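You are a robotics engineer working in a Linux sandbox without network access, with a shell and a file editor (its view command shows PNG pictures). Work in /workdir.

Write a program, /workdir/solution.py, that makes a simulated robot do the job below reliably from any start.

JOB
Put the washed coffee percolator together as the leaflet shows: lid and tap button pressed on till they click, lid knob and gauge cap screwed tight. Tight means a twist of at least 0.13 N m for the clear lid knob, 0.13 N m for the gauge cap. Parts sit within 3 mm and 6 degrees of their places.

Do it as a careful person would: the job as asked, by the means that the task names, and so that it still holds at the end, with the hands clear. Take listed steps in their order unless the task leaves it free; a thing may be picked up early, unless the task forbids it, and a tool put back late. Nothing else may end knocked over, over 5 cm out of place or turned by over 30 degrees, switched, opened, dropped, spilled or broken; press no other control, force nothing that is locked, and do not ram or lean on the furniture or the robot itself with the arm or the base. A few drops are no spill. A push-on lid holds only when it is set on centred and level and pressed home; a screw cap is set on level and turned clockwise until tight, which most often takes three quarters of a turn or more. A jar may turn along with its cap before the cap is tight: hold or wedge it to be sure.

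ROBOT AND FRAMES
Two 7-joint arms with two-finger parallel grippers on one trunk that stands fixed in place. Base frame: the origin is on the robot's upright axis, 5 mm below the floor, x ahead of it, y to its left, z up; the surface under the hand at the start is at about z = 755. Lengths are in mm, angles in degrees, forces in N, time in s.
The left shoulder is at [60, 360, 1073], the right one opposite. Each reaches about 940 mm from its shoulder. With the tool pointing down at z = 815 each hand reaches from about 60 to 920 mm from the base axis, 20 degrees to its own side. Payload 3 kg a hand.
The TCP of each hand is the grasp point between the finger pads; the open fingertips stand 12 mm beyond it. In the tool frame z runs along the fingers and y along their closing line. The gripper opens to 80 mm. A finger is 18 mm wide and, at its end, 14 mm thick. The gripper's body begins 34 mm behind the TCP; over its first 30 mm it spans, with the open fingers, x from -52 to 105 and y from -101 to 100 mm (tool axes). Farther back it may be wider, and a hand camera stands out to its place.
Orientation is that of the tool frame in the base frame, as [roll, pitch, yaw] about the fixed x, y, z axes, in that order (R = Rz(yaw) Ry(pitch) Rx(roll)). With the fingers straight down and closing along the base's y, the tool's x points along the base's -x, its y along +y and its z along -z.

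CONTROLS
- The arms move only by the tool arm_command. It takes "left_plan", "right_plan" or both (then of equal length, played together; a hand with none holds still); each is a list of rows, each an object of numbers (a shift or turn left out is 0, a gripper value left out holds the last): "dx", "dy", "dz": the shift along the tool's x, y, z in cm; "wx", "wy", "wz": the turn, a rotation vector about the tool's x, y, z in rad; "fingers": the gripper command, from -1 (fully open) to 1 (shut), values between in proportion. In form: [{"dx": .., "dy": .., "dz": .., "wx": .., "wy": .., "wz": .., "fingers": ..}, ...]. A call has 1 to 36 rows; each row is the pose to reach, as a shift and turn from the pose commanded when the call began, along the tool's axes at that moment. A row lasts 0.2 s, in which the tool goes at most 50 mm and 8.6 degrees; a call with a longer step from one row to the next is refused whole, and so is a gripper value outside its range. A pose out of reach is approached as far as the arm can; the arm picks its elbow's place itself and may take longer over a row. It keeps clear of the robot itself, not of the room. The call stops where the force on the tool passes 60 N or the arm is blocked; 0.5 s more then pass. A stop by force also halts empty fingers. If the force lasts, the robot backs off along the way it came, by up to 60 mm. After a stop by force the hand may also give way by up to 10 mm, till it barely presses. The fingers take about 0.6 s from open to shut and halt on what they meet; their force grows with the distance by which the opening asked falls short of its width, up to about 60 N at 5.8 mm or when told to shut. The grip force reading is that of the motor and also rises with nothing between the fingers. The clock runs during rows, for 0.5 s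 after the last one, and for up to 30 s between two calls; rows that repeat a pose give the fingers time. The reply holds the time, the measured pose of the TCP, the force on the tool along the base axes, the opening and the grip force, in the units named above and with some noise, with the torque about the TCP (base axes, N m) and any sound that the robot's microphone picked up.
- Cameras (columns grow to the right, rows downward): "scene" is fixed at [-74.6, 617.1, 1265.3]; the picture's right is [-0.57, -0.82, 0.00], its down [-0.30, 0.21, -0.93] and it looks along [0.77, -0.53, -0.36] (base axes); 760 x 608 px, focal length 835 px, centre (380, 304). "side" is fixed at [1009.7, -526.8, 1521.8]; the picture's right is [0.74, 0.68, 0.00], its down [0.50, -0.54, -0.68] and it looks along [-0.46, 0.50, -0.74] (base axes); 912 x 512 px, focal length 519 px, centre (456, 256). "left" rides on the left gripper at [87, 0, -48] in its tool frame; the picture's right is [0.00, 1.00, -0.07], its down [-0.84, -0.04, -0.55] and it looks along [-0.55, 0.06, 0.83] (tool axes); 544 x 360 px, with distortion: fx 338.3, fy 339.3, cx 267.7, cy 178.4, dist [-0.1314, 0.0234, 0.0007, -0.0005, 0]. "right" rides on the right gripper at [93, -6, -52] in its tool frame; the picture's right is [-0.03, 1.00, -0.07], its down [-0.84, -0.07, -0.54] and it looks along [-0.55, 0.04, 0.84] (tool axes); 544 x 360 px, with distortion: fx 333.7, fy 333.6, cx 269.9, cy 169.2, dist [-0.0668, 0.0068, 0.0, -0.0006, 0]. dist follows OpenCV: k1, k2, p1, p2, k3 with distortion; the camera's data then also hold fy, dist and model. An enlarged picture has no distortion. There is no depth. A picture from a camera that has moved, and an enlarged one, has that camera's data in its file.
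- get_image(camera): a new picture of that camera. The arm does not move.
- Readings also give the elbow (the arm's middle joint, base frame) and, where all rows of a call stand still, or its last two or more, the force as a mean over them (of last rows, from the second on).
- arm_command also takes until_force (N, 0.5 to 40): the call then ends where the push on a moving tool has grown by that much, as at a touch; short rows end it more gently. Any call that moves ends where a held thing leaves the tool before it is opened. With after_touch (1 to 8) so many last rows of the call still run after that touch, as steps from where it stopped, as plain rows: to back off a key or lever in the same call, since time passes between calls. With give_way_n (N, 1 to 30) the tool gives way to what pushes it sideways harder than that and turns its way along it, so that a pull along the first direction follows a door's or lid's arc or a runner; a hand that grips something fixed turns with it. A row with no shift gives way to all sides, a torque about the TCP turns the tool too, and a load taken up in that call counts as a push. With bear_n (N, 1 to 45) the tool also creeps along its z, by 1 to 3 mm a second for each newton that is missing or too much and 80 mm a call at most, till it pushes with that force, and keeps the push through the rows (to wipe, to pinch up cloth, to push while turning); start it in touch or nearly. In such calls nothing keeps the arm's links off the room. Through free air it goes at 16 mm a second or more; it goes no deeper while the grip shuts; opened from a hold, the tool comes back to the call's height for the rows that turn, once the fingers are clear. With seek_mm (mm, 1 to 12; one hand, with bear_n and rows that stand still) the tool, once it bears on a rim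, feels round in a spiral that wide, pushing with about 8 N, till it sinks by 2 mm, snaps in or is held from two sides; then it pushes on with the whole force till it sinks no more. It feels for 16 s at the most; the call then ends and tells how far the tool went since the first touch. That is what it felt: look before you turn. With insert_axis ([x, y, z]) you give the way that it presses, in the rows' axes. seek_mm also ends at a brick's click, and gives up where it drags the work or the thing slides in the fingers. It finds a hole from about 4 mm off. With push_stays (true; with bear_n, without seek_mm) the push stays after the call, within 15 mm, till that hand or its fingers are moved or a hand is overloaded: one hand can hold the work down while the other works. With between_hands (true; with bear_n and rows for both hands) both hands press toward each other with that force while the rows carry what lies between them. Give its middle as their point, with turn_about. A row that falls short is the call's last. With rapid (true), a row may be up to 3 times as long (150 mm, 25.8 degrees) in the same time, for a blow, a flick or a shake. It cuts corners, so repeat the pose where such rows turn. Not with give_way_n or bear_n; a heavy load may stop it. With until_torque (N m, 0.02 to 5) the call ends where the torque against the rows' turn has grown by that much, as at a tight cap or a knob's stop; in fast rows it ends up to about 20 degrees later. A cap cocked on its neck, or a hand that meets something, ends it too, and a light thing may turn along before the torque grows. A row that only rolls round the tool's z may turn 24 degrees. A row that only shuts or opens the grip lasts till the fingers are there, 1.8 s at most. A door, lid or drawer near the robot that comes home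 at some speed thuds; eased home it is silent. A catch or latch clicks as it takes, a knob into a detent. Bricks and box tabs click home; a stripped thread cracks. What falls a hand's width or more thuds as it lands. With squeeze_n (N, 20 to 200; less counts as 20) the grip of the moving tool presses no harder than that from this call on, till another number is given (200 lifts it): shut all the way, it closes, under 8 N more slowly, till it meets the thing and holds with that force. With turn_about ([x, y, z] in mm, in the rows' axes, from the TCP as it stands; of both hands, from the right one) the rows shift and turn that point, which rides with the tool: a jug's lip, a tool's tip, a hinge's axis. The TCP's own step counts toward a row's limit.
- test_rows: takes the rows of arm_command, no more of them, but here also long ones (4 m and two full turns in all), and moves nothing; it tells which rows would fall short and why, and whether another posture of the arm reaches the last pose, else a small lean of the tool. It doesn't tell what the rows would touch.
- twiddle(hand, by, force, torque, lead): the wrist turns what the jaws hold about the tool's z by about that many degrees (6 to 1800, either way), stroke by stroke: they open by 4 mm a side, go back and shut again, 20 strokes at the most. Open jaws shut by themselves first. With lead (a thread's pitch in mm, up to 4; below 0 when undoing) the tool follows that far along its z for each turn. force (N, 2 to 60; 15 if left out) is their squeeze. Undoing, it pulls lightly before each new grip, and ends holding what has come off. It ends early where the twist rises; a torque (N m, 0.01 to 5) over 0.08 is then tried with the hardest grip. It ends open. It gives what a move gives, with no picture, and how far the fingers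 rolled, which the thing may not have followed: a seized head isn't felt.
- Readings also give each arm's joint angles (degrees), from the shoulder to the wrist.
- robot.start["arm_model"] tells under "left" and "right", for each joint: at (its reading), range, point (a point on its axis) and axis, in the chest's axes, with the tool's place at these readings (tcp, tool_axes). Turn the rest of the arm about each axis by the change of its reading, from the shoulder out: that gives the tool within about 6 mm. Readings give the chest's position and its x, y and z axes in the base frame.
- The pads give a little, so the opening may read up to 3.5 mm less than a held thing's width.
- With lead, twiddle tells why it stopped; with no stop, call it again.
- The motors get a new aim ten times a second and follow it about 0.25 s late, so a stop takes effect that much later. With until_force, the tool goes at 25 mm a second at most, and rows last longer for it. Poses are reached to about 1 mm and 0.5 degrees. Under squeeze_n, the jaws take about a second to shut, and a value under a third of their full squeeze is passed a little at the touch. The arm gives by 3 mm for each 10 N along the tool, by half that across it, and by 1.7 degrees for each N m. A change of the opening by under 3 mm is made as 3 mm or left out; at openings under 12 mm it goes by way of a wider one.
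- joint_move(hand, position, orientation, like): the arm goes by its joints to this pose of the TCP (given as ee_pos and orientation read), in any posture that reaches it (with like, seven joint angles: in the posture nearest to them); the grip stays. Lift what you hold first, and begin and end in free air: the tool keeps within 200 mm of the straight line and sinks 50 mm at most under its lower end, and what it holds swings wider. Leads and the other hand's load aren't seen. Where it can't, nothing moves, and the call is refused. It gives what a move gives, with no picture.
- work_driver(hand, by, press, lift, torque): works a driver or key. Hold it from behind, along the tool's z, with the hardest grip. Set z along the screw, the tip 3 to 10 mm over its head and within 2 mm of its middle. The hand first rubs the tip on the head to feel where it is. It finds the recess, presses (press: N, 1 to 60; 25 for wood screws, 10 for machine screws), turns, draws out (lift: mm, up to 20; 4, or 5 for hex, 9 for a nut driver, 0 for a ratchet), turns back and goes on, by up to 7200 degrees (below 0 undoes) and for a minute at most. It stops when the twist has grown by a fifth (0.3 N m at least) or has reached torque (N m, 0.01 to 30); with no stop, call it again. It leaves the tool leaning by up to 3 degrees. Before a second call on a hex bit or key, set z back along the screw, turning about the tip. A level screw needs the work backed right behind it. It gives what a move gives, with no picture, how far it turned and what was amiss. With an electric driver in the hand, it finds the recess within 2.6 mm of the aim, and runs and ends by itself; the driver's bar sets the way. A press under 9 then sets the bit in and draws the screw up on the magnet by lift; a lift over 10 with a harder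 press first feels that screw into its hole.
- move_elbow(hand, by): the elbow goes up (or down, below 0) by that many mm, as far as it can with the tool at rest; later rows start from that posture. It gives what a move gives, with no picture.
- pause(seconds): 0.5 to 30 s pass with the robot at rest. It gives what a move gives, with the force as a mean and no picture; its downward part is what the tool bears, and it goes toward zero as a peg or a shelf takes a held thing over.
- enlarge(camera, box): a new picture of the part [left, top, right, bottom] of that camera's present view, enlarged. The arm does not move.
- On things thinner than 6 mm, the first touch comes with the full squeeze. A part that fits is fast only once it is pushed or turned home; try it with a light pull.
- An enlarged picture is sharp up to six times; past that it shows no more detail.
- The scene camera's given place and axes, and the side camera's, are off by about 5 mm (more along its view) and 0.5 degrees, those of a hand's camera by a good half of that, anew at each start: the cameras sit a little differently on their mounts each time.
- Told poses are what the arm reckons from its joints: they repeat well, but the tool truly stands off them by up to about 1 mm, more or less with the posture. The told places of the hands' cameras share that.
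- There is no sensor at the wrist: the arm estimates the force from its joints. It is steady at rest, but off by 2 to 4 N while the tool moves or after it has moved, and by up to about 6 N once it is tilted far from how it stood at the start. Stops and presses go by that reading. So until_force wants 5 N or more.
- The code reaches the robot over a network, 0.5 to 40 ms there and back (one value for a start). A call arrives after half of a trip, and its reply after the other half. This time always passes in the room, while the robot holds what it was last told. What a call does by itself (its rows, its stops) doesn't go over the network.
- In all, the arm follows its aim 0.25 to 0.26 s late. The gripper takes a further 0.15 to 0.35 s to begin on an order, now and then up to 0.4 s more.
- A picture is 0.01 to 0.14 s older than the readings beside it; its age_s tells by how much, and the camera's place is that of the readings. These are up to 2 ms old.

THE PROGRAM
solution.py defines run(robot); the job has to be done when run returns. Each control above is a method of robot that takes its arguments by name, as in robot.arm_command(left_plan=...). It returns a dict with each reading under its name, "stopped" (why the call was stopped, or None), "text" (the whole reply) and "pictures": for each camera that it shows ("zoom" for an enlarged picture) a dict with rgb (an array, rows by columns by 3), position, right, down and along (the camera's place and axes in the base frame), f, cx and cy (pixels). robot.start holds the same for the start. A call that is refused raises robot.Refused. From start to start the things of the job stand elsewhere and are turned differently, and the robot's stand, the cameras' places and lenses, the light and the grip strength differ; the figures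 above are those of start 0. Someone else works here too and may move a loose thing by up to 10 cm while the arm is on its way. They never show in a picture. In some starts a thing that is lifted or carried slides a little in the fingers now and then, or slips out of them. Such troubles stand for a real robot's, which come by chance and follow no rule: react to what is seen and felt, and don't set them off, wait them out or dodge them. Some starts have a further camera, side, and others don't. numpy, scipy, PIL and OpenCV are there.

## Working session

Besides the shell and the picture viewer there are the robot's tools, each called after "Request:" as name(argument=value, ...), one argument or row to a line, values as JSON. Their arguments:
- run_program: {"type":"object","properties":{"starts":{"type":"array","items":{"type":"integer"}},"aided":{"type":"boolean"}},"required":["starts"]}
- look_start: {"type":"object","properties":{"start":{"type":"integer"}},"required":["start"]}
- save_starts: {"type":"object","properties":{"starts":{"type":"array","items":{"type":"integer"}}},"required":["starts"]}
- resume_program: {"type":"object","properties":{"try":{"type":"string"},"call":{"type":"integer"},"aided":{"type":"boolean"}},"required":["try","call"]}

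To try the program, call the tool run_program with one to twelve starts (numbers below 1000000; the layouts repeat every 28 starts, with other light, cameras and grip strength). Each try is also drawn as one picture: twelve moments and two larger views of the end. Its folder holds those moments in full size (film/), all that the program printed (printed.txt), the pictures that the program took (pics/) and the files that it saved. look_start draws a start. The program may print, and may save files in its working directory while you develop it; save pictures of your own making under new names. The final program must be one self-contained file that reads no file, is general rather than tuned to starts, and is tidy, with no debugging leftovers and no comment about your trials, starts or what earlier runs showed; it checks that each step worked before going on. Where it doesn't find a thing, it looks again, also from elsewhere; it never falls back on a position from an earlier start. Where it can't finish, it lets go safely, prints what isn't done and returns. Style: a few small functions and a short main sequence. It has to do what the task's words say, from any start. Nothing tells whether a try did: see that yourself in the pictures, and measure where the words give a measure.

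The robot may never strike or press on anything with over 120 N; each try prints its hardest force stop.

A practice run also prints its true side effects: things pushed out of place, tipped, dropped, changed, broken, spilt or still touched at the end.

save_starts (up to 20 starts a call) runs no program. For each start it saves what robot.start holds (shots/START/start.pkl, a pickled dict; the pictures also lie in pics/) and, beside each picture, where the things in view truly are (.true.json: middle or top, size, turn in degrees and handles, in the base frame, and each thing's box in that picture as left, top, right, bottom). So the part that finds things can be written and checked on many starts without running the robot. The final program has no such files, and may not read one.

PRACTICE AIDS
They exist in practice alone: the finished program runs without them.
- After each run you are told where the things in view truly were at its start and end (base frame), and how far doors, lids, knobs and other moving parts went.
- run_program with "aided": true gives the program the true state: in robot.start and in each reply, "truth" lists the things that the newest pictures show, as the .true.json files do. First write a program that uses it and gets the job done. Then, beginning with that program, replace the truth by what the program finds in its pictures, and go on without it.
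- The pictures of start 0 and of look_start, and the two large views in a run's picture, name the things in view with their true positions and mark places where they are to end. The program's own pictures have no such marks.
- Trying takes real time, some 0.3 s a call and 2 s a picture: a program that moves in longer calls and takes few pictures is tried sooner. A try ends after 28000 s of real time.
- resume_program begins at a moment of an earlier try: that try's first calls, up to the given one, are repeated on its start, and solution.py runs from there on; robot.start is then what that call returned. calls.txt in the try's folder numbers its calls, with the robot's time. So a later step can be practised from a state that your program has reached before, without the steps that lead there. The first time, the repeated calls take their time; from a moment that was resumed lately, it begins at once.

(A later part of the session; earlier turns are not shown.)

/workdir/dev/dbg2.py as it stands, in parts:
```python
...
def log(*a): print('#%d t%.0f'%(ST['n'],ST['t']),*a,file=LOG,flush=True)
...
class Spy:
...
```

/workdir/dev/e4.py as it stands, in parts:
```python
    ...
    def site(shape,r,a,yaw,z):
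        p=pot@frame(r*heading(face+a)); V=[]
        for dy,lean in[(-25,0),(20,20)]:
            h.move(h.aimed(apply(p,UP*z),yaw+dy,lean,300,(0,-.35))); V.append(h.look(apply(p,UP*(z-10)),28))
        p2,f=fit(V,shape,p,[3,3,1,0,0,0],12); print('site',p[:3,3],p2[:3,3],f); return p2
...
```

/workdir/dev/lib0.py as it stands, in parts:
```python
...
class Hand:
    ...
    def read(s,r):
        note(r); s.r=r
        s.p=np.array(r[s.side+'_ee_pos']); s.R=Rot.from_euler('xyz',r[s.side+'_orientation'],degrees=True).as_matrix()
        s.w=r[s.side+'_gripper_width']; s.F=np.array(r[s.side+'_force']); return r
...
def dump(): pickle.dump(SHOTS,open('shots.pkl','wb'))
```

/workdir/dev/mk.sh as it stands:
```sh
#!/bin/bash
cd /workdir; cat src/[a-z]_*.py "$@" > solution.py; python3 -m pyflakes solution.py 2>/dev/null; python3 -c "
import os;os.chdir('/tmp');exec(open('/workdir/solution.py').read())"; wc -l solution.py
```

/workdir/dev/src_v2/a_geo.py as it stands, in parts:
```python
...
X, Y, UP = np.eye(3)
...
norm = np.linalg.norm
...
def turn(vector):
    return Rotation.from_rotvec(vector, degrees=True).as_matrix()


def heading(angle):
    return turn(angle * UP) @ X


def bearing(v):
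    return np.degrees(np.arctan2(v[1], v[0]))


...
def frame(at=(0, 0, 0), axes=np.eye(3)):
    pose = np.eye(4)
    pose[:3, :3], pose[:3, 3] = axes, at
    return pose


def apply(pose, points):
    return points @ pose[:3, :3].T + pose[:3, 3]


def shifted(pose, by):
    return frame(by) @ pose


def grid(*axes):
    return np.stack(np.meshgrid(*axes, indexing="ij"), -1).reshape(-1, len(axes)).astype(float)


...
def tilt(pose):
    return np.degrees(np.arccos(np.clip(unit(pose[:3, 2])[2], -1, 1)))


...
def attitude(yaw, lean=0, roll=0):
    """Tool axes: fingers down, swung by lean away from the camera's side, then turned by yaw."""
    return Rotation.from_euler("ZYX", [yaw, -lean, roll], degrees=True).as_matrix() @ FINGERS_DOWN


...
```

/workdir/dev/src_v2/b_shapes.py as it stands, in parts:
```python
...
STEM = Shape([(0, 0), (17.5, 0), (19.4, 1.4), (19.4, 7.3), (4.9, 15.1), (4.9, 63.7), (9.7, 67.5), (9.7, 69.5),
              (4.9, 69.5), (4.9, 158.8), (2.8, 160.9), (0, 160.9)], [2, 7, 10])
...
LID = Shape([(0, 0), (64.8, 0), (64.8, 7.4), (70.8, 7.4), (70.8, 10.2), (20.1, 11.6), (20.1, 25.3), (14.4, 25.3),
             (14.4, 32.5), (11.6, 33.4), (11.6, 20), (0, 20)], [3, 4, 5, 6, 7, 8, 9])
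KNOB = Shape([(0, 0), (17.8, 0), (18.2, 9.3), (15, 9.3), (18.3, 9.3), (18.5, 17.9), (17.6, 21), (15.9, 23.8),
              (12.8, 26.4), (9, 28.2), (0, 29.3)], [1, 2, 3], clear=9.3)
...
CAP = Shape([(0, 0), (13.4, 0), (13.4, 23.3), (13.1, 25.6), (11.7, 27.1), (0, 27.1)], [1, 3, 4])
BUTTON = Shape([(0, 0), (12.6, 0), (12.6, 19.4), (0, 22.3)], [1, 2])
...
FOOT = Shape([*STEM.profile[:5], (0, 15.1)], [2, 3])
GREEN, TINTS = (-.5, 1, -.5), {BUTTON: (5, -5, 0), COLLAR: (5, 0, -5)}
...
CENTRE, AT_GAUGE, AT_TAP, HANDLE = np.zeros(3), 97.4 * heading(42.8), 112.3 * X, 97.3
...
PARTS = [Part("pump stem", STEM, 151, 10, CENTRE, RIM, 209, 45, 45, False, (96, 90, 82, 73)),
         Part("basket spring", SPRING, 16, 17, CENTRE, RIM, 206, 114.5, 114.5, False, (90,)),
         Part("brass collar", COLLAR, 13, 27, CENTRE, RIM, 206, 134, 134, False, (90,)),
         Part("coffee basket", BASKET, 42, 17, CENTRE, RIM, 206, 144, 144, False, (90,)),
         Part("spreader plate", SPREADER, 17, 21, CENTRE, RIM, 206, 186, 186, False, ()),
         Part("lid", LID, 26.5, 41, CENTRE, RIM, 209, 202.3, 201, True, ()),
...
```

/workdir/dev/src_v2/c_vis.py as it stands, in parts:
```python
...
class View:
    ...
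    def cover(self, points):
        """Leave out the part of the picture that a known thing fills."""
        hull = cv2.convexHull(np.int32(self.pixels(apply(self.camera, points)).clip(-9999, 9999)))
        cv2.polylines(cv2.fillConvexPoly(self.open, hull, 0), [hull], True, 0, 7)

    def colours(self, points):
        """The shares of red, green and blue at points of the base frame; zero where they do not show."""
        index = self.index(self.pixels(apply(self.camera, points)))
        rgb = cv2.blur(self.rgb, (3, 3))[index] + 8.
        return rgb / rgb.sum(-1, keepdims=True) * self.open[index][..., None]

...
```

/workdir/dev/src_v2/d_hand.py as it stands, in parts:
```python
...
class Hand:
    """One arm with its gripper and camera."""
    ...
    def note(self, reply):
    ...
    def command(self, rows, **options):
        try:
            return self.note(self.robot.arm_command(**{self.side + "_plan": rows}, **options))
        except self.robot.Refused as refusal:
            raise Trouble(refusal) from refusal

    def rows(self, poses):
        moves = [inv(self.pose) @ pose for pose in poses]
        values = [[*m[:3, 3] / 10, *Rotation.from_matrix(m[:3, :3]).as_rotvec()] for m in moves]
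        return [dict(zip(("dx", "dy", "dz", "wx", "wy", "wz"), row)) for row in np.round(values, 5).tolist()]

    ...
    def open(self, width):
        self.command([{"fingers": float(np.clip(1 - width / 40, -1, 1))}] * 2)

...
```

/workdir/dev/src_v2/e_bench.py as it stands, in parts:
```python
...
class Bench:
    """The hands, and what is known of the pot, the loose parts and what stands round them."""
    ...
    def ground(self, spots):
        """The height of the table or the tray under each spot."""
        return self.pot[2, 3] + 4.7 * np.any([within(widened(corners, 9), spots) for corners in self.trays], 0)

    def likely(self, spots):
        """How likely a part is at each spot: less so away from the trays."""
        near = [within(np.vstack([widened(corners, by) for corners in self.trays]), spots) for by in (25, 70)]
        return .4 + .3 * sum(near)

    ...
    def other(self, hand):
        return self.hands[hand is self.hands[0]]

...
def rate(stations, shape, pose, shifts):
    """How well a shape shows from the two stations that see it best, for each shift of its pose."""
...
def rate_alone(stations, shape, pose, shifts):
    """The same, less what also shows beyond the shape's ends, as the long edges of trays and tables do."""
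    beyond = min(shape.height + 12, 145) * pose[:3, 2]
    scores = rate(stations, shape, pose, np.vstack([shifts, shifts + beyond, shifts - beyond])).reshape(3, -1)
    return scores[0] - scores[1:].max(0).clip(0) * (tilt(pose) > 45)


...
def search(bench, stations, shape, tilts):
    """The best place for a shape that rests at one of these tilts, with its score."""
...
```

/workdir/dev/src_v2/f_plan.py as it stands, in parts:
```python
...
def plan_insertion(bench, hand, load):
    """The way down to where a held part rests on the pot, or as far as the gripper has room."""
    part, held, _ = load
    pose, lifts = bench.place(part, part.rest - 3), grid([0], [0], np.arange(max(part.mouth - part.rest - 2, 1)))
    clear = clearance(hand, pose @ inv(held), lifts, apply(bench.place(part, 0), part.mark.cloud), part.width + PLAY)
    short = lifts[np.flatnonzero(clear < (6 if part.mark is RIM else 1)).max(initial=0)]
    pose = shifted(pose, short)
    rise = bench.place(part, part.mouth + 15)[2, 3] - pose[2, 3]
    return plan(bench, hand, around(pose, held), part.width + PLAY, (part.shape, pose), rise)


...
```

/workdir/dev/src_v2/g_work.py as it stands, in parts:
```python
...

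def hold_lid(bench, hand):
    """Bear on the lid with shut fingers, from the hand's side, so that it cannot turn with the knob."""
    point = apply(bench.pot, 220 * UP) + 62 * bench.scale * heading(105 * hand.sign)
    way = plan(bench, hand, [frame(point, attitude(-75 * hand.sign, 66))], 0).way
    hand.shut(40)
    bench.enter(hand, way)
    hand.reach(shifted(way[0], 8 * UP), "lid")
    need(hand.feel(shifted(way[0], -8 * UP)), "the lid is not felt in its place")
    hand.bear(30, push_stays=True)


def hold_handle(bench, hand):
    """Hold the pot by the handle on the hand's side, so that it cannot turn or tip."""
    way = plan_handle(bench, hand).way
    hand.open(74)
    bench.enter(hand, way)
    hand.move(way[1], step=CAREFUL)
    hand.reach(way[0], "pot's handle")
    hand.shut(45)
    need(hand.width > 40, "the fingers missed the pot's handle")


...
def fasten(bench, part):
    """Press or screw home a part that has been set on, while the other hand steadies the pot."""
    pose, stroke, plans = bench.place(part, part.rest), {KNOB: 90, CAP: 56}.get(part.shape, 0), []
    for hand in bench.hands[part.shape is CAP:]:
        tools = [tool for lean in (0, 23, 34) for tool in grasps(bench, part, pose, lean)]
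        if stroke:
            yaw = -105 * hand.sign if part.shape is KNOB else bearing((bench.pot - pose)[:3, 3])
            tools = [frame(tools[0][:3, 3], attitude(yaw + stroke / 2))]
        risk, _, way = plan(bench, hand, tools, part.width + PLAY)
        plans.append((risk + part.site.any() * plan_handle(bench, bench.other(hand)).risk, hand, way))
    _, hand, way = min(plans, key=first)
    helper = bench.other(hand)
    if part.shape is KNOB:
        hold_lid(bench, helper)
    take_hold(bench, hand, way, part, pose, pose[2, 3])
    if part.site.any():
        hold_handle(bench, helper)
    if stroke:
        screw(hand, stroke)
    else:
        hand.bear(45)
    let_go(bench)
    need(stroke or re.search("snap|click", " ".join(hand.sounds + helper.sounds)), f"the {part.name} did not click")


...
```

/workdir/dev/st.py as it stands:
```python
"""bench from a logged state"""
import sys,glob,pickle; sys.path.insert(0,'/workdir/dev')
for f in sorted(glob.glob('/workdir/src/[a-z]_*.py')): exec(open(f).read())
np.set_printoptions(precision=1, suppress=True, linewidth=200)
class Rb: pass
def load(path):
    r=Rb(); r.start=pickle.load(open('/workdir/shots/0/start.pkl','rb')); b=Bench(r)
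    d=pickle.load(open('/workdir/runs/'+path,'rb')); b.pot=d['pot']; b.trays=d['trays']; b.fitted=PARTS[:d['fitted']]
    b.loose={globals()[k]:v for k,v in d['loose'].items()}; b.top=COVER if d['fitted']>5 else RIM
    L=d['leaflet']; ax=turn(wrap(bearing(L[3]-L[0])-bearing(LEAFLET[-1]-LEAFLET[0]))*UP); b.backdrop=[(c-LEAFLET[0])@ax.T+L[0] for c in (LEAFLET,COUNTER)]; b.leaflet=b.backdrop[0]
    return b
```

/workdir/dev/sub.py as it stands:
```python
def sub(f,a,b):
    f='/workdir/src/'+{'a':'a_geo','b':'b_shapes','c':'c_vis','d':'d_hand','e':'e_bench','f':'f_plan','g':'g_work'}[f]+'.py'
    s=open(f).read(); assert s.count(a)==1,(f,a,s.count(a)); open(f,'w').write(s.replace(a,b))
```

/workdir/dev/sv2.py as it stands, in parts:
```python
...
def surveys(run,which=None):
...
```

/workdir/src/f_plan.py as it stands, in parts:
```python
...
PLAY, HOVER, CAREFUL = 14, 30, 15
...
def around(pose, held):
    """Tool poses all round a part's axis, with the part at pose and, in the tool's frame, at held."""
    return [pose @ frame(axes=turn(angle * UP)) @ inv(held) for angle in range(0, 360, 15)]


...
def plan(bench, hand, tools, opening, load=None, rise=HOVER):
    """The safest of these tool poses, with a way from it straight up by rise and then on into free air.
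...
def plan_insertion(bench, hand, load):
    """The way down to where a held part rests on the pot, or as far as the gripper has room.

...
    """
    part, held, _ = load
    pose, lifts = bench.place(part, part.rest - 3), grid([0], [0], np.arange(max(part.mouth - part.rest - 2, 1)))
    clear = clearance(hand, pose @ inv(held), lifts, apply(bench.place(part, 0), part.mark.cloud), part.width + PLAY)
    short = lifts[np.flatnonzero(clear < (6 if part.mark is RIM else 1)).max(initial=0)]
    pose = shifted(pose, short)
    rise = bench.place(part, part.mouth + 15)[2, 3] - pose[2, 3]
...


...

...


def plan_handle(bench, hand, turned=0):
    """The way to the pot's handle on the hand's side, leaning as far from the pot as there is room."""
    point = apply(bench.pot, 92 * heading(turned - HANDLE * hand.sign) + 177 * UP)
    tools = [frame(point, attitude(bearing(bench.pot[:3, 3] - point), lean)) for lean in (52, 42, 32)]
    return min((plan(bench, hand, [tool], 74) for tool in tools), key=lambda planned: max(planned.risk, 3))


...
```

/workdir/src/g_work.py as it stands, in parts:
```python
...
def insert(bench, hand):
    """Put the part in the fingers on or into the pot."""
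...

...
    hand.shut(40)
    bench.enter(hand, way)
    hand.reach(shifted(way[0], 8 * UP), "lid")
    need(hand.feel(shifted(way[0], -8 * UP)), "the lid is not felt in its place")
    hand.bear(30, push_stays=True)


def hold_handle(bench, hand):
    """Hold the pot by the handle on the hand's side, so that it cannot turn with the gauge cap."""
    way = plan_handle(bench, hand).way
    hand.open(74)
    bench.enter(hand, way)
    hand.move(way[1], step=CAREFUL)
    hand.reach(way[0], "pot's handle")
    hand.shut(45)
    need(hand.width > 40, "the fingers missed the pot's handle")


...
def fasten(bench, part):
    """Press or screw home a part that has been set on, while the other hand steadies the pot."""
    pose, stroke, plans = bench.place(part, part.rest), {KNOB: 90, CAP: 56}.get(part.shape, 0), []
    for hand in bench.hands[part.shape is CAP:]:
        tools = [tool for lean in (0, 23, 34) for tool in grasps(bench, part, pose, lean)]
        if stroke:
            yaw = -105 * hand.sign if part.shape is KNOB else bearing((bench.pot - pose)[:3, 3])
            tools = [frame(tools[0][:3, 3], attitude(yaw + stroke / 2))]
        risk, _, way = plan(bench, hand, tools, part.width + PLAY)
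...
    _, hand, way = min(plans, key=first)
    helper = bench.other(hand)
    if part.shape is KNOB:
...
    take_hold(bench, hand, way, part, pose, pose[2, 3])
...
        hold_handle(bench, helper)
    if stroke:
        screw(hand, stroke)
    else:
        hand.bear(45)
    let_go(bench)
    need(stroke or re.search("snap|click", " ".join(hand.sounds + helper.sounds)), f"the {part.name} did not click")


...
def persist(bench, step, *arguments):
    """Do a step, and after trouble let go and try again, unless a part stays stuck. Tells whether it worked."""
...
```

View /tmp/a.png

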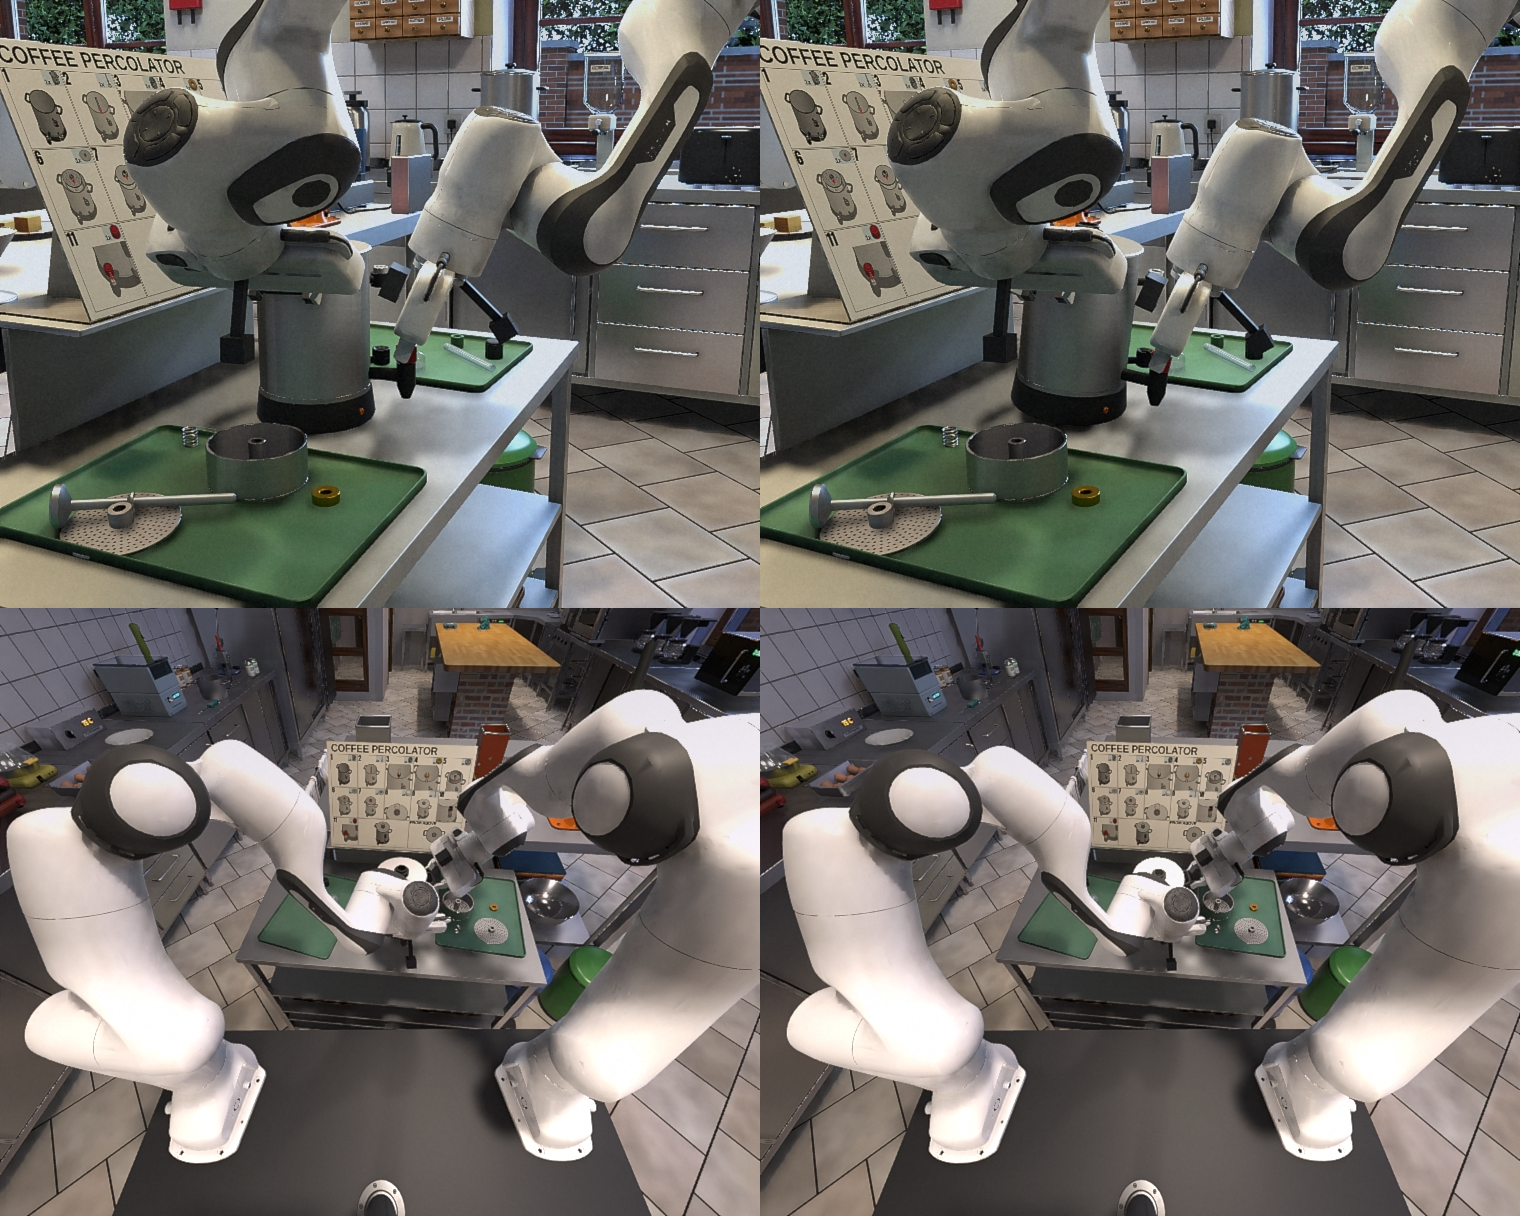

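```bash
cd /workdir && rm -rf dev/src_v2 && cp -r src dev/src_v2 && cat dev/sub.py && python3 - <<'E'
import sys; sys.path.insert(0,'dev')
from sub import sub
sub('f','''def plan_handle(bench, hand, turned=0):''','''def plan_lid(bench, hand, part):
    """The way for shut fingers onto the lid from the hand's side; for the tap button, over the handle."""
    side = 105 * hand.sign if part.shape is KNOB else bearing(bench.pot[:3, 0]) - HANDLE * hand.sign
    point = apply(bench.pot, 220 * UP) + 62 * bench.scale * heading(side)
    return plan(bench, hand, [frame(point, attitude(side + 180, 66))], 0)


def plan_handle(bench, hand, turned=0):''')
sub('f','''    """The way down to where a held part rests on the pot, or as far as the gripper has room."""''','''    """The way down to where a held part rests on the pot, or as far as the gripper has room.

    Nothing guides the stem, so it is the more likely to topple the higher it is let go.
    """''')
sub('f','''    return plan(bench, hand, around(pose, held), part.width + PLAY, (part.shape, pose), rise)
''','''    planned = plan(bench, hand, around(pose, held), part.width + PLAY, (part.shape, pose), rise)
    return planned._replace(risk=planned.risk + (part.shape is STEM) * min((short[2] / 35) ** 4, 15))
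''')
sub('g','''def hold_lid(bench, hand):
    """Bear on the lid with shut fingers, from the hand's side, so that it cannot turn with the knob."""
    point = apply(bench.pot, 220 * UP) + 62 * bench.scale * heading(105 * hand.sign)
    way = plan(bench, hand, [frame(point, attitude(-75 * hand.sign, 66))], 0).way
''','''def hold_lid(bench, hand, part):
    """Bear on the lid with shut fingers, so that it cannot turn with the knob, nor the pot tip over its tap."""
    way = plan_lid(bench, hand, part).way
''')
sub('g','''so that it cannot turn or tip."""''','''so that it cannot turn with the gauge cap."""''')
sub('g','''        plans.append((risk + part.site.any() * plan_handle(bench, bench.other(hand)).risk, hand, way))
''','''        plans.append((risk + (part.shape is BUTTON) * plan_lid(bench, bench.other(hand), part).risk, hand, way))
''')
sub('g','''        hold_lid(bench, helper)
''','''        hold_lid(bench, helper, part)
''')
sub('g','''    if part.site.any():
        hold_handle(bench, helper)
''','''    if part.shape is BUTTON:
        hold_lid(bench, helper, part)
    elif part.shape is CAP:
        hold_handle(bench, helper)
''')
E
cat > dev/lidrisk.py <<'E'
import sys; sys.path.insert(0,'dev')
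from st import *
import glob,re
seen={}
for f in sorted(glob.glob('/workdir/runs/0[5-7]*/log.txt')):
    m=re.findall(r'#(\d+) t\d+ == tap button',open(f).read())
    if m and '073' not in f: seen[int(f.split('start')[1].split('/')[0])]=f.split('runs/')[1].replace('log.txt','state%s.pkl'%m[0])
for s,f in sorted(seen.items(),key=lambda kv:kv[0]%28):
    b=load(f)
    print(s%28,s,b.pot[:2,3].round(),round(bearing(b.pot[:3,0])%360),'lid',[round(plan_lid(b,h,PARTS[9]).risk,1) for h in b.hands],'handle',[round(plan_handle(b,h).risk,1) for h in b.hands])
E
OMP_NUM_THREADS=1 python3 dev/lidrisk.py | sed 's/np.float64//g'
```

```text
def sub(f,a,b):
    f='/workdir/src/'+{'a':'a_geo','b':'b_shapes','c':'c_vis','d':'d_hand','e':'e_bench','f':'f_plan','g':'g_work'}[f]+'.py'
    s=open(f).read(); assert s.count(a)==1,(f,a,s.count(a)); open(f,'w').write(s.replace(a,b))
0 140 [662.  10.] 186 lid [(8.4), (8.4)] handle [(1.6), (1.6)]
1 141 [658. 151.] 192 lid [(8.0), (8.3)] handle [(1.7), (2.2)]
2 170 [754. 105.] 190 lid [(7.5), (10.3)] handle [(1.8), (4.2)]
4 144 [504. -63.] 184 lid [(8.0), (8.0)] handle [(1.7), (1.7)]
5 145 [611.  10.] 184 lid [(8.0), (8.0)] handle [(1.7), (1.7)]
6 6 [673.  18.] 200 lid [(8.4), (8.4)] handle [(1.6), (1.6)]
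6 146 [714.  23.] 199 lid [(8.4), (8.6)] handle [(1.6), (1.8)]
6 230 [751.  28.] 195 lid [(8.4), (13.3)] handle [(1.6), (2.1)]
6 174 [757.  29.] 189 lid [(8.4), (8.5)] handle [(1.6), (1.7)]
6 62 [748.  35.] 194 lid [(8.4), (9.6)] handle [(1.6), (2.8)]
7 147 [618. -11.] 182 lid [(7.8), (7.8)] handle [(1.7), (1.7)]
9 65 [601. 138.] 186 lid [(7.9), (8.1)] handle [(1.7), (1.8)]
9 149 [599. 150.] 181 lid [(7.9), (8.2)] handle [(1.7), (1.8)]
10 150 [706.  61.] 190 lid [(8.3), (8.6)] handle [(1.6), (24.9)]
13 41 [769.  94.] 183 lid [(7.9), (8.1)] handle [(1.7), (1.9)]
13 153 [768.  90.] 180 lid [(7.9), (8.0)] handle [(1.7), (1.8)]
15 43 [672. 138.] 171 lid [(120.9), (8.0)] handle [(232.3), (1.8)]
15 155 [570. 138.] 158 lid [(7.8), (12.2)] handle [(1.8), (2.5)]
15 211 [672. 119.] 182 lid [(10.0), (8.0)] handle [(35.9), (6.8)]
15 239 [569. 135.] 183 lid [(7.8), (8.0)] handle [(1.8), (1.8)]
15 183 [577. 136.] 173 lid [(7.8), (8.0)] handle [(1.8), (1.8)]
15 71 [674. 122.] 180 lid [(22.8), (8.0)] handle [(76.5), (5.9)]
16 44 [640.  99.] 186 lid [(7.8), (7.8)] handle [(1.8), (1.8)]
16 156 [643.  99.] 178 lid [(7.8), (7.8)] handle [(1.8), (1.8)]
16 184 [638. 100.] 188 lid [(7.8), (7.8)] handle [(1.8), (1.8)]
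17 157 [493.  -7.] 192 lid [(7.8), (7.7)] handle [(1.8), (1.8)]
17 241 [491.  -8.] 186 lid [(7.7), (7.7)] handle [(1.8), (1.8)]
19 159 [ 695. -118.] 180 lid [(8.2), (8.1)] handle [(1.7), (1.7)]
20 20 [592. -79.] 180 lid [(7.5), (7.5)] handle [(1.8), (1.8)]
20 48 [ 558. -130.] 186 lid [(7.6), (7.5)] handle [(1.9), (1.8)]
20 188 [573. -85.] 192 lid [(7.6), (7.5)] handle [(1.8), (1.8)]
20 216 [ 583. -139.] 180 lid [(7.7), (7.5)] handle [(1.9), (1.8)]
20 132 [ 581. -136.] 174 lid [(7.6), (7.5)] handle [(1.9), (1.8)]
21 49 [654.  82.] 194 lid [(7.9), (7.9)] handle [(1.7), (1.7)]
21 161 [654.  81.] 191 lid [(7.9), (7.9)] handle [(1.7), (1.7)]
22 162 [706. -20.] 182 lid [(8.0), (8.0)] handle [(1.7), (1.7)]
22 190 [707. -22.] 185 lid [(8.0), (8.0)] handle [(1.7), (1.7)]
23 163 [621. 160.] 178 lid [(8.1), (8.5)] handle [(1.7), (1.8)]
23 191 [591. 208.] 186 lid [(8.1), (8.9)] handle [(1.7), (2.2)]
24 52 [695. -44.] 184 lid [(7.9), (7.9)] handle [(1.7), (1.7)]
24 164 [699. -48.] 183 lid [(7.8), (7.8)] handle [(1.7), (1.7)]
26 194 [679.   7.] 187 lid [(7.5), (7.5)] handle [(1.8), (1.8)]
27 195 [750. -20.] 182 lid [(8.0), (8.0)] handle [(1.7), (1.7)]
```

```bash
cd /workdir && cat > dev/stemfeat.py <<'E'
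import sys; sys.path.insert(0,'dev')
from sv2 import *
runs=[]
for f in sorted(glob.glob('runs/0[5-7]*/log.txt')):
    m=re.search(r'search STEM.*true \[.*?\] tilt (\d+)',open(f).read())
    if m and int(m[1])>45 and len(glob.glob(f.replace('log.txt','state*')))>1: runs.append(f.split('/')[1])
runs=list({r.split('start')[1]:r for r in runs}.values()); print(runs,flush=True)
out=[]
for run in runs[::-1]:
  try:
    for k,(b,st,true) in enumerate(surveys(run,[0,1] if '202' in run else [0])):
        c=true['STEM'][0]
        s,p=search(b,st,LID,[0])
        for v in sum(st,[]): v.cover(apply(p,LID.cloud))
        corners=np.vstack(b.trays)[:,:2]; low, high = corners.min(0) - [60, 110], corners.max(0) + [70, 110]
        C=[]; co=[v[:1] for v in st]
        for slant in PARTS[0].tilts:
            spots = grid(*map(np.arange, low, high, [4] * 2), [0]); spots[:, 2] = b.ground(spots)
            for swing in range(0,360,5):
                axes = b.scale * turn(swing * UP) @ turn(slant * Y)
                pose = frame(-axes @ STEM.middle * [1, 1, 0] - (STEM.cloud @ axes[2]).min() * UP, axes)
                if not swing:
                    spots = spots[np.max([views[0].colours(spots + apply(pose, STEM.middle)) @ GREEN for views in st], 0) < .07]
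                near = spots[np.argsort(rate(co, STEM, pose, spots) * b.likely(spots))[-100:]]
                r=rate(co,STEM,pose,near); ra=rate_alone(co,STEM,pose,near); ft=rate(co,FOOT,pose,near); li=b.likely(near)
                d=near+apply(pose,STEM.middle)-c
                C.append(np.c_[r,ra,ft,li,norm(d[:,:2],axis=1),np.full(len(r),slant),np.full(len(r),swing),near])
        out.append((run,k,np.array(C))); pickle.dump(out,open('/tmp/stemfeat.pkl','wb')); print(run,k,flush=True)
  except Exception as e: print(run,'err',repr(e),flush=True)
E
OMP_NUM_THREADS=1 nohup nice python3 dev/stemfeat.py > /tmp/stemfeat.log 2>&1 &
cat > /tmp/t1.py <<'E'
def potnow(robot,tag):
    im=robot.get_image(camera='scene'); cv2.imwrite('p_%s.png'%tag,im['pictures']['scene']['rgb'][...,::-1])
    t=TRUTH['coffee percolator']; return t['centre'],t['yaw'],t['tilt']
_bear=Hand.bear
def bear(s,force,*a,**k):
    if force==45 and s.width<30: print('call',ST['n'],s.side,'before',s.at,potnow(s.robot,'a'))
    _bear(s,force,*a,**k)
    if force==45 and s.width<30: print([v for k,v in s.reply.items() if k.endswith(('t_force','_ee_pos')) or k in('heard','stopped')],potnow(s.robot,'b'))
Hand.bear=bear
def run(robot):
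    b=Bench(Spy(robot))
    try:
        print(persist(b,size_up), persist(b,mount,PARTS[5]), persist(b,mount,PARTS[9]))
    except SystemExit: pass
E
dev/mk.sh dev/dbg2.py /tmp/t1.py; sleep 5; cat /tmp/stemfeat.log
```

```text
1591 solution.py
['050_start43', '052_start44', '051_start6', '054_start146', '054_start155', '054_start156', '061_start230', '061_start239', '073_start174', '071_start183', '071_start184', '070_start202', '061_start211', '071_start62', '071_start72', '070_start90', '071_start71']
```

Request:
run_program(
  starts=[174,4,41,162,132],
  aided=true,
)

```text
start 174: the program ran to its end; ended at 301 s after 183 calls; force stops 0; side effects: none; picture: runs/074_start174/film.png
truly, at the start (base frame, mm): coffee percolator middle [723.0, 96.0, 855.0], turned -69.0 degrees; pump stem middle [719.0, 400.0, 775.0], turned 128.0 degrees; basket spring middle [807.0, 254.0, 768.0], turned 84.0 degrees; brass collar middle [603.0, 291.0, 764.0], turned 93.0 degrees; coffee basket middle [686.0, 287.0, 780.0], turned -83.0 degrees; spreader plate middle [725.0, 424.0, 771.0], turned 17.0 degrees; gauge tube middle [720.0, -219.0, 822.0], turned 3.0 degrees; percolator lid middle [827.0, -161.0, 775.0], turned -3.0 degrees; clear lid knob middle [728.0, -100.0, 773.0], turned -19.0 degrees; gauge cap middle [655.0, -212.0, 772.0], turned -58.0 degrees; tap button middle [645.0, -127.0, 770.0], turned -169.0 degrees; green parts tray middle [689.0, 341.0, 761.0], turned -83.0 degrees; green parts tray middle [776.0, -166.0, 766.0], turned -86.0 degrees; coffee percolator leaflet middle [966.0, 122.0, 1041.0], turned -83.0 degrees
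truly, at the end (base frame, mm): coffee percolator middle [733.0, 98.0, 855.0], turned -70.0 degrees; pump stem middle [719.0, 400.0, 775.0], turned 128.0 degrees; basket spring middle [807.0, 254.0, 768.0], turned 84.0 degrees; brass collar middle [603.0, 291.0, 764.0], turned 93.0 degrees; coffee basket middle [686.0, 287.0, 780.0], turned -83.0 degrees; spreader plate middle [725.0, 424.0, 771.0], turned 17.0 degrees; gauge tube middle [720.0, -219.0, 822.0], turned 3.0 degrees; percolator lid middle [756.0, 107.0, 963.0], turned -43.0 degrees; clear lid knob middle [728.0, -100.0, 773.0], turned -19.0 degrees; gauge cap middle [655.0, -212.0, 772.0], turned -58.0 degrees; tap button middle [654.0, 69.0, 836.0], turned 32.0 degrees; green parts tray middle [776.0, -166.0, 766.0], turned -86.0 degrees; green parts tray middle [689.0, 341.0, 761.0], turned -83.0 degrees; coffee percolator leaflet middle [966.0, 122.0, 1041.0], turned -83.0 degrees
truly, parts that move: mash mill crank turns from 0 (shut) to 360 (open) degrees: -0 at the start, -0 to -0 on the way, -0 at the end; cheese grater crank turns from 0 (shut) to 360 (open) degrees: -0 at the start, -0 to -0 on the way, -0 at the end
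call 167 right before [647.75  63.64 844.1 ] ([725.0, 94.0, 855.0], -69.0, 0)
[None, [737.0, 161.3, 971.5], [-1.2, 3.2, 28.5], [649.1, 64.8, 838.7], [-8.4, -8.9, 44.8], 'snap'] ([726.0, 95.0, 855.0], -69.0, 0)
True True True

start 4: the program ran to its end; ended at 333 s after 197 calls; force stops 0; side effects: none; picture: runs/074_start4/film.png
truly, at the start (base frame, mm): coffee percolator middle [472.0, -65.0, 856.0], turned -90.0 degrees; pump stem middle [667.0, -329.0, 837.0], turned -154.0 degrees; basket spring middle [460.0, -243.0, 768.0], turned 110.0 degrees; brass collar middle [552.0, -381.0, 763.0], turned -80.0 degrees; coffee basket middle [550.0, -255.0, 779.0], turned 178.0 degrees; spreader plate middle [459.0, -350.0, 767.0], turned 130.0 degrees; gauge tube middle [634.0, 277.0, 823.0], turned -27.0 degrees; percolator lid middle [456.0, 229.0, 774.0], turned -135.0 degrees; clear lid knob middle [589.0, 159.0, 772.0], turned 123.0 degrees; gauge cap middle [669.0, 194.0, 771.0], turned 62.0 degrees; tap button middle [638.0, 140.0, 769.0], turned -109.0 degrees; coffee percolator leaflet middle [761.0, -59.0, 1040.0], turned -95.0 degrees; green parts tray middle [551.0, 216.0, 765.0], turned 72.0 degrees; green parts tray middle [544.0, -328.0, 760.0], turned 79.0 degrees; mash mill crank middle [951.0, 13.0, 1068.0], turned to -0.0 degrees (shut 0.0, open 360.0); cheese bowl middle [917.0, -464.0, 912.0], turned -131.0 degrees
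truly, at the end (base frame, mm): coffee percolator middle [487.0, -60.0, 856.0], turned -82.0 degrees; pump stem middle [667.0, -329.0, 837.0], turned -154.0 degrees; basket spring middle [460.0, -243.0, 768.0], turned 110.0 degrees; brass collar middle [552.0, -381.0, 763.0], turned -80.0 degrees; coffee basket middle [550.0, -255.0, 779.0], turned 178.0 degrees; spreader plate middle [459.0, -350.0, 767.0], turned 130.0 degrees; gauge tube middle [634.0, 277.0, 823.0], turned -27.0 degrees; percolator lid middle [511.0, -57.0, 968.0], turned -83.0 degrees; clear lid knob middle [589.0, 159.0, 772.0], turned 123.0 degrees; gauge cap middle [669.0, 194.0, 771.0], turned 62.0 degrees; tap button middle [401.0, -72.0, 837.0], turned -121.0 degrees
truly, parts that move: mash mill crank turns from 0 (shut) to 360 (open) degrees: -0 at the start, -0 to -0 on the way, -0 at the end
call 180 left before [389.69 -70.33 844.09] ([475.0, -62.0, 856.0], -85.0, 0)
[None, [387.2, -73.5, 829.2], [-4.7, 4.2, 42.5], [513.5, -118.9, 975.9], [-2.3, -2.0, 32.0], 'snap'] ([472.0, -63.0, 856.0], -83.0, 1)
True True True

start 41: the program ran to its end; ended at 329 s after 199 calls; force stops 0; side effects: none; picture: runs/074_start41/film.png
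truly, at the start (base frame, mm): coffee percolator middle [743.0, 99.0, 863.0], turned -101.0 degrees; pump stem middle [789.0, -106.0, 844.0], turned -133.0 degrees; basket spring middle [612.0, 197.0, 768.0], turned -156.0 degrees; brass collar middle [635.0, -137.0, 768.0], turned 168.0 degrees; coffee basket middle [807.0, -231.0, 784.0], turned -101.0 degrees; spreader plate middle [870.0, -131.0, 772.0], turned -81.0 degrees; gauge tube middle [701.0, 278.0, 829.0], turned -104.0 degrees; percolator lid middle [844.0, 365.0, 780.0], turned -5.0 degrees; clear lid knob middle [724.0, 416.0, 778.0], turned -66.0 degrees; gauge cap middle [618.0, 326.0, 777.0], turned -126.0 degrees; tap button middle [645.0, 395.0, 774.0], turned -164.0 degrees; green parts tray middle [755.0, 361.0, 771.0], turned -93.0 degrees
truly, at the end (base frame, mm): coffee percolator middle [756.0, 90.0, 863.0], turned -83.0 degrees; pump stem middle [789.0, -106.0, 844.0], turned -133.0 degrees; basket spring middle [612.0, 197.0, 768.0], turned -156.0 degrees; brass collar middle [635.0, -137.0, 768.0], turned 168.0 degrees; coffee basket middle [807.0, -231.0, 784.0], turned -101.0 degrees; spreader plate middle [870.0, -131.0, 772.0], turned -81.0 degrees; gauge tube middle [701.0, 278.0, 829.0], turned -104.0 degrees; percolator lid middle [781.0, 93.0, 975.0], turned 3.0 degrees; clear lid knob middle [724.0, 416.0, 778.0], turned -66.0 degrees; gauge cap middle [618.0, 326.0, 777.0], turned -126.0 degrees; tap button middle [669.0, 79.0, 843.0], turned -48.0 degrees; green parts tray middle [755.0, 361.0, 771.0], turned -93.0 degrees
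truly, parts that move: mash mill crank turns from 0 (shut) to 360 (open) degrees: -0 at the start, -0 to -0 on the way, -0 at the end; cheese grater crank turns from 0 (shut) to 360 (open) degrees: -0 at the start, -0 to -0 on the way, -0 at the end
call 182 right before [660.4   76.39 851.23] ([746.0, 88.0, 863.0], -82.0, 0)
[None, [769.8, 152.5, 983.6], [2.8, 1.1, 28.6], [659.5, 76.5, 849.8], [-9.1, -12.7, 44.4], 'snap'] ([745.0, 88.0, 863.0], -82.0, 0)
True True True

start 162: the program ran to its end; ended at 317 s after 193 calls; force stops 0; side effects: none; picture: runs/074_start162/film.png
truly, at the start (base frame, mm): coffee percolator middle [686.0, -19.0, 850.0], turned -93.0 degrees; pump stem middle [662.0, -175.0, 832.0], turned -9.0 degrees; basket spring middle [555.0, -323.0, 762.0], turned -26.0 degrees; brass collar middle [618.0, -221.0, 757.0], turned 79.0 degrees; coffee basket middle [676.0, -287.0, 774.0], turned -97.0 degrees; spreader plate middle [787.0, -243.0, 761.0], turned -158.0 degrees; gauge tube middle [687.0, 175.0, 817.0], turned 146.0 degrees; percolator lid middle [814.0, 271.0, 768.0], turned -116.0 degrees; clear lid knob middle [705.0, 292.0, 766.0], turned 124.0 degrees; gauge cap middle [632.0, 213.0, 765.0], turned -32.0 degrees; tap button middle [636.0, 307.0, 763.0], turned 110.0 degrees; green parts tray middle [694.0, -263.0, 755.0], turned -98.0 degrees; coffee percolator leaflet middle [972.0, -35.0, 1034.0], turned -96.0 degrees; green parts tray middle [759.0, 245.0, 759.0], turned -86.0 degrees
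truly, at the end (base frame, mm): coffee percolator middle [702.0, -19.0, 850.0], turned -83.0 degrees; pump stem middle [662.0, -175.0, 832.0], turned -9.0 degrees; basket spring middle [555.0, -323.0, 762.0], turned -26.0 degrees; brass collar middle [618.0, -221.0, 757.0], turned 79.0 degrees; coffee basket middle [676.0, -287.0, 774.0], turned -97.0 degrees; spreader plate middle [787.0, -243.0, 761.0], turned -158.0 degrees; gauge tube middle [687.0, 175.0, 817.0], turned 146.0 degrees; percolator lid middle [727.0, -16.0, 962.0], turned -110.0 degrees; clear lid knob middle [705.0, 292.0, 766.0], turned 124.0 degrees; gauge cap middle [632.0, 213.0, 765.0], turned -32.0 degrees; tap button middle [616.0, -30.0, 831.0], turned -160.0 degrees
truly, parts that move: mash mill crank turns from 0 (shut) to 360 (open) degrees: -0 at the start, -0 to -0 on the way, -0 at the end
call 176 left before [600.67 -32.63 839.73] ([686.0, -22.0, 850.0], -83.0, 0)
[None, [600.3, -34.2, 833.3], [-10.2, 10.4, 45.1], [726.1, -76.3, 970.9], [-1.2, -1.9, 30.2], 'snap'] ([685.0, -22.0, 851.0], -82.0, 1)
True True True

start 132: the program ran to its end; ended at 403 s after 239 calls; force stops 0; side effects: none; picture: runs/074_start132/film.png
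truly, at the start (base frame, mm): coffee percolator middle [579.0, -131.0, 864.0], turned -109.0 degrees; pump stem middle [586.0, 204.0, 845.0], turned 170.0 degrees; basket spring middle [719.0, -142.0, 767.0], turned 117.0 degrees; brass collar middle [548.0, 145.0, 767.0], turned 156.0 degrees; coffee basket middle [672.0, 92.0, 784.0], turned -138.0 degrees; spreader plate middle [673.0, 225.0, 771.0], turned 76.0 degrees; gauge tube middle [499.0, -460.0, 830.0], turned 20.0 degrees; percolator lid middle [669.0, -415.0, 779.0], turned -47.0 degrees; clear lid knob middle [559.0, -346.0, 777.0], turned 86.0 degrees; gauge cap middle [461.0, -424.0, 776.0], turned 49.0 degrees; tap button middle [481.0, -307.0, 773.0], turned -120.0 degrees; green parts tray middle [601.0, -406.0, 769.0], turned -107.0 degrees
truly, at the end (base frame, mm): coffee percolator middle [586.0, -139.0, 864.0], turned -83.0 degrees; pump stem middle [586.0, 204.0, 845.0], turned 170.0 degrees; basket spring middle [719.0, -142.0, 767.0], turned 117.0 degrees; brass collar middle [548.0, 145.0, 767.0], turned 156.0 degrees; coffee basket middle [672.0, 92.0, 784.0], turned -138.0 degrees; spreader plate middle [673.0, 225.0, 771.0], turned 76.0 degrees; gauge tube middle [499.0, -460.0, 830.0], turned 20.0 degrees; percolator lid middle [612.0, -135.0, 981.0], turned -26.0 degrees; clear lid knob middle [559.0, -346.0, 777.0], turned 86.0 degrees; gauge cap middle [461.0, -424.0, 776.0], turned 49.0 degrees; tap button middle [497.0, -150.0, 844.0], turned 68.0 degrees; green parts tray middle [601.0, -406.0, 769.0], turned -107.0 degrees
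truly, parts that move: mash mill crank turns from 0 (shut) to 360 (open) degrees: -0 at the start, -0 to -0 on the way, -0 at the end; cheese grater crank turns from 0 (shut) to 360 (open) degrees: -0 at the start, -0 to -0 on the way, -0 at the end
Trouble: something is in the way of the tap button
call 223 right before [ 490.99 -153.6   853.55] ([581.0, -141.0, 864.0], -81.0, 0)
[None, [606.2, -74.9, 988.7], [-0.9, 0.4, 30.6], [489.3, -153.1, 851.0], [-5.8, -9.3, 45.6], 'snap'] ([580.0, -141.0, 864.0], -82.0, 0)
True True True
```

```bash
cd /workdir && python3 - <<'E'
import sys; sys.path.insert(0,'dev')
from sub import sub
sub('d','''    def leave(self):
        """Go back up the way that the hand came down. Shut fingers that have slid off an edge first draw back."""
        way, self.way = self.way, []
        if self.sag:
            self.note(self.robot.pause(seconds=.5))
            if way and self.width < 1 and self.at[2] < way[0][2, 3] - 15:
                self.command([{"dz": -1.5}, {"dz": -3}, {"dz": -3}])
            self.command(self.rows([shifted(self.pose, self.sag * UP)] * 3))
            self.sag = 0
''','''    def ease(self):
        """End a push. Shut fingers that have slid off an edge first draw back."""
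        sag, self.sag = self.sag, 0
        if sag:
            self.note(self.robot.pause(seconds=.5))
            if self.way and self.width < 1 and self.at[2] < self.way[0][2, 3] - 15:
                self.command([{"dz": -1.5}, {"dz": -3}, {"dz": -3}])
            self.command(self.rows([shifted(self.pose, sag * UP)] * 3))

    def leave(self):
        """Go back up the way that the hand came down."""
        self.ease()
        way, self.way = self.way, []
''')
sub('g','''        hand.bear(45)
''','''        hand.bear(45)
        hand.open(hand.width + 8)
        hand.ease()
''')
E
cat /tmp/stemfeat.log; cat > dev/sf2.py <<'E'
import pickle,numpy as np
np.set_printoptions(precision=2,suppress=True,linewidth=200)
D=pickle.load(open('/tmp/stemfeat.pkl','rb'))
def peaks(s,x,n):
    s=s.copy();b=[]
    for _ in range(n): b.append(s.argmax()); s[np.linalg.norm(x-x[b[-1]],axis=1)<15]=-9
    return b
F={'alone':lambda r,a,f,l:a*l,'half':lambda r,a,f,l:(r+a)*l,'a+f/2':lambda r,a,f,l:(a+f/2)*l,'a+f':lambda r,a,f,l:(a+f)*l,'r+a+f':lambda r,a,f,l:(r+a+f)*l,'r+a+2f':lambda r,a,f,l:(r+a+2*f)*l,'r+f':lambda r,a,f,l:(r+f)*l,'(r+a)*sqf':lambda r,a,f,l:(r+a)*np.sqrt(f.clip(.03))*l}
print(list(F))
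for run,k,C in D:
    row=[]
    for n,fn in F.items():
        cand=[]
        for c in C:
            s=fn(*c[:,:4].T); cand+=[(s[i],c[i,4]) for i in peaks(s,c[:,7:],2)]
        cand=np.array(sorted(cand,reverse=True)); h=np.flatnonzero(cand[:,1]<7)
        row.append(int(h[0]) if len(h) else -1)
    print(run,k,row)
E
python3 dev/sf2.py
```

```text
['050_start43', '052_start44', '051_start6', '054_start146', '054_start155', '054_start156', '061_start230', '061_start239', '073_start174', '071_start183', '071_start184', '070_start202', '061_start211', '071_start62', '071_start72', '070_start90', '071_start71']
071_start71 0
070_start90 0
071_start72 0
071_start62 0
061_start211 0
070_start202 0
070_start202 1
071_start184 0
071_start183 0
['alone', 'half', 'a+f/2', 'a+f', 'r+a+f', 'r+a+2f', 'r+f', '(r+a)*sqf']
071_start71 0 [0, 0, 1, 25, 0, 16, 13, 0]
070_start90 0 [7, 11, 10, 115, 8, 84, 27, 2]
071_start72 0 [2, 8, 1, 9, 2, 10, 12, 1]
071_start62 0 [7, 12, 10, 76, 13, 56, 43, 2]
061_start211 0 [1, 1, 14, 114, 20, 123, 139, 12]
070_start202 0 [33, 20, 11, 19, 8, 18, 13, 8]
070_start202 1 [90, 41, 22, 70, 13, 64, 53, 9]
071_start184 0 [1, 2, 2, 7, 4, 8, 7, 4]
071_start183 0 [0, 0, 0, 3, 0, 4, 4, 0]
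```

```bash
cd /workdir && pkill -f stemfeat; python3 - <<'E'
import sys; sys.path.insert(0,'dev')
from sub import sub
sub('e','''    """The same, less what also shows beyond the shape's ends, as the long edges of trays and tables do."""
''','''    """The same, less what also shows beyond the shape's ends, as the long edges of trays and tables do.

    The stem may lie along such an edge, and is also told from it by its foot.
    """
''')
sub('e','''    return scores[0] - scores[1:].max(0).clip(0) * (tilt(pose) > 45)
''','''    edge = scores[1:].max(0).clip(0) * (tilt(pose) > 45)
    if shape is STEM:
        return (scores[0] - edge / 2) * np.sqrt(rate(stations, FOOT, pose, shifts).clip(.03))
    return scores[0] - edge
''')
sub('e','''        score = (11 * rate_alone(stations, STEM, pose, CENTRE[None]) * np.average(found, 0, [*shares.values()]) ** 3
                 * np.sqrt(rate(stations, FOOT, pose, CENTRE[None]).clip(.03)))
''','''        score = 11 * rate_alone(stations, STEM, pose, CENTRE[None]) * np.average(found, 0, [*shares.values()]) ** 3
''')
sub('e','''    The stem must show in all of the views, foot and all.
''','''    The stem must show in all of the views.
''')
E
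cat > dev/sf3.py <<'E'
import sys; sys.path.insert(0,'dev')
import sv2
from sv2 import *
G=search.__globals__; _vet=G['vet']; R=[]
def vet2(*a):
    r=_vet(*a); R.append(r); return r
G['vet']=vet2
for run in sys.argv[1:]:
  try:
    for k,(b,st,true) in enumerate(surveys(run,[0,1] if '202' in run else [0])):
        c,t=true['STEM']
        s,p=search(b,st,LID,[0])
        for v in sum(st,[]): v.cover(apply(p,LID.cloud))
        R.clear(); s,p=search(b,st,STEM,[0])
        if s<.2: search(b,st,STEM,PARTS[0].tilts)
        d=np.array([(s,norm(apply(p,STEM.middle)-c)) for s,p in R])
        print(run,k,'tilt',t,'true %.3f near %.3f false %.3f'%tuple(d[m,0].max(initial=0) for m in (d[:,1]<6,(d[:,1]>=6)&(d[:,1]<20),d[:,1]>=20)),flush=True)
  except Exception as e: print(run,'err',repr(e),flush=True)
E
export OMP_NUM_THREADS=1
(python3 dev/sf3.py 070_start202 070_start90 071_start62 071_start174 061_start230 054_start146 > /tmp/a.log 2>&1 &
python3 dev/sf3.py 071_start71 071_start72 061_start211 071_start183 071_start184 061_start239 054_start155 > /tmp/b.log 2>&1; wait); cat /tmp/a.log /tmp/b.log
```

```text
Still running in the background as job /tmp/bash_jobs.1000/12cc8c9c2a3d (pid 14902).
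```

```bash
cat /tmp/a.log /tmp/b.log; ps aux --sort=-%cpu | head -5 | cut -c1-200
```

```text
070_start202 0 tilt 95.0 true 0.075 near 0.000 false 0.000
070_start202 1 tilt 95.0 true 0.104 near 0.000 false 0.000
070_start90 0 tilt 95.0 true 0.125 near 0.000 false 0.000
071_start62 0 tilt 95.0 true 0.105 near 0.055 false 0.000
071_start174 0 tilt 92.0 true 0.133 near 0.130 false 0.000
061_start230 0 tilt 92.0 true 0.193 near 0.000 false 0.000
054_start146 0 tilt 93.0 true 0.109 near 0.000 false 0.000
071_start71 0 tilt 72.0 true 0.094 near 0.000 false 0.000
071_start72 0 tilt 94.0 true 0.107 near 0.000 false 0.000
061_start211 0 tilt 71.0 true 0.200 near 0.000 false 0.000
071_start183 0 tilt 93.0 true 0.138 near 0.086 false 0.000
071_start184 0 tilt 94.0 true 0.160 near 0.000 false 0.000
061_start239 0 tilt 93.0 true 0.137 near 0.048 false 0.000
USER       PID %CPU %MEM    VSZ   RSS TTY      STAT START   TIME COMMAND
root     14292  0.4  0.0      0     0 ?        I    05:21   0:30 [kdamond.0]
root         1  0.3  0.3  68352 14924 ?        S<Ll Jan04   8:56 /process_api --firecracker-init --addr 0.0.0.0:2024 --max-ws-buffer-size 32768 --block-local-connections --log-vsock-port 5002 --contro
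```

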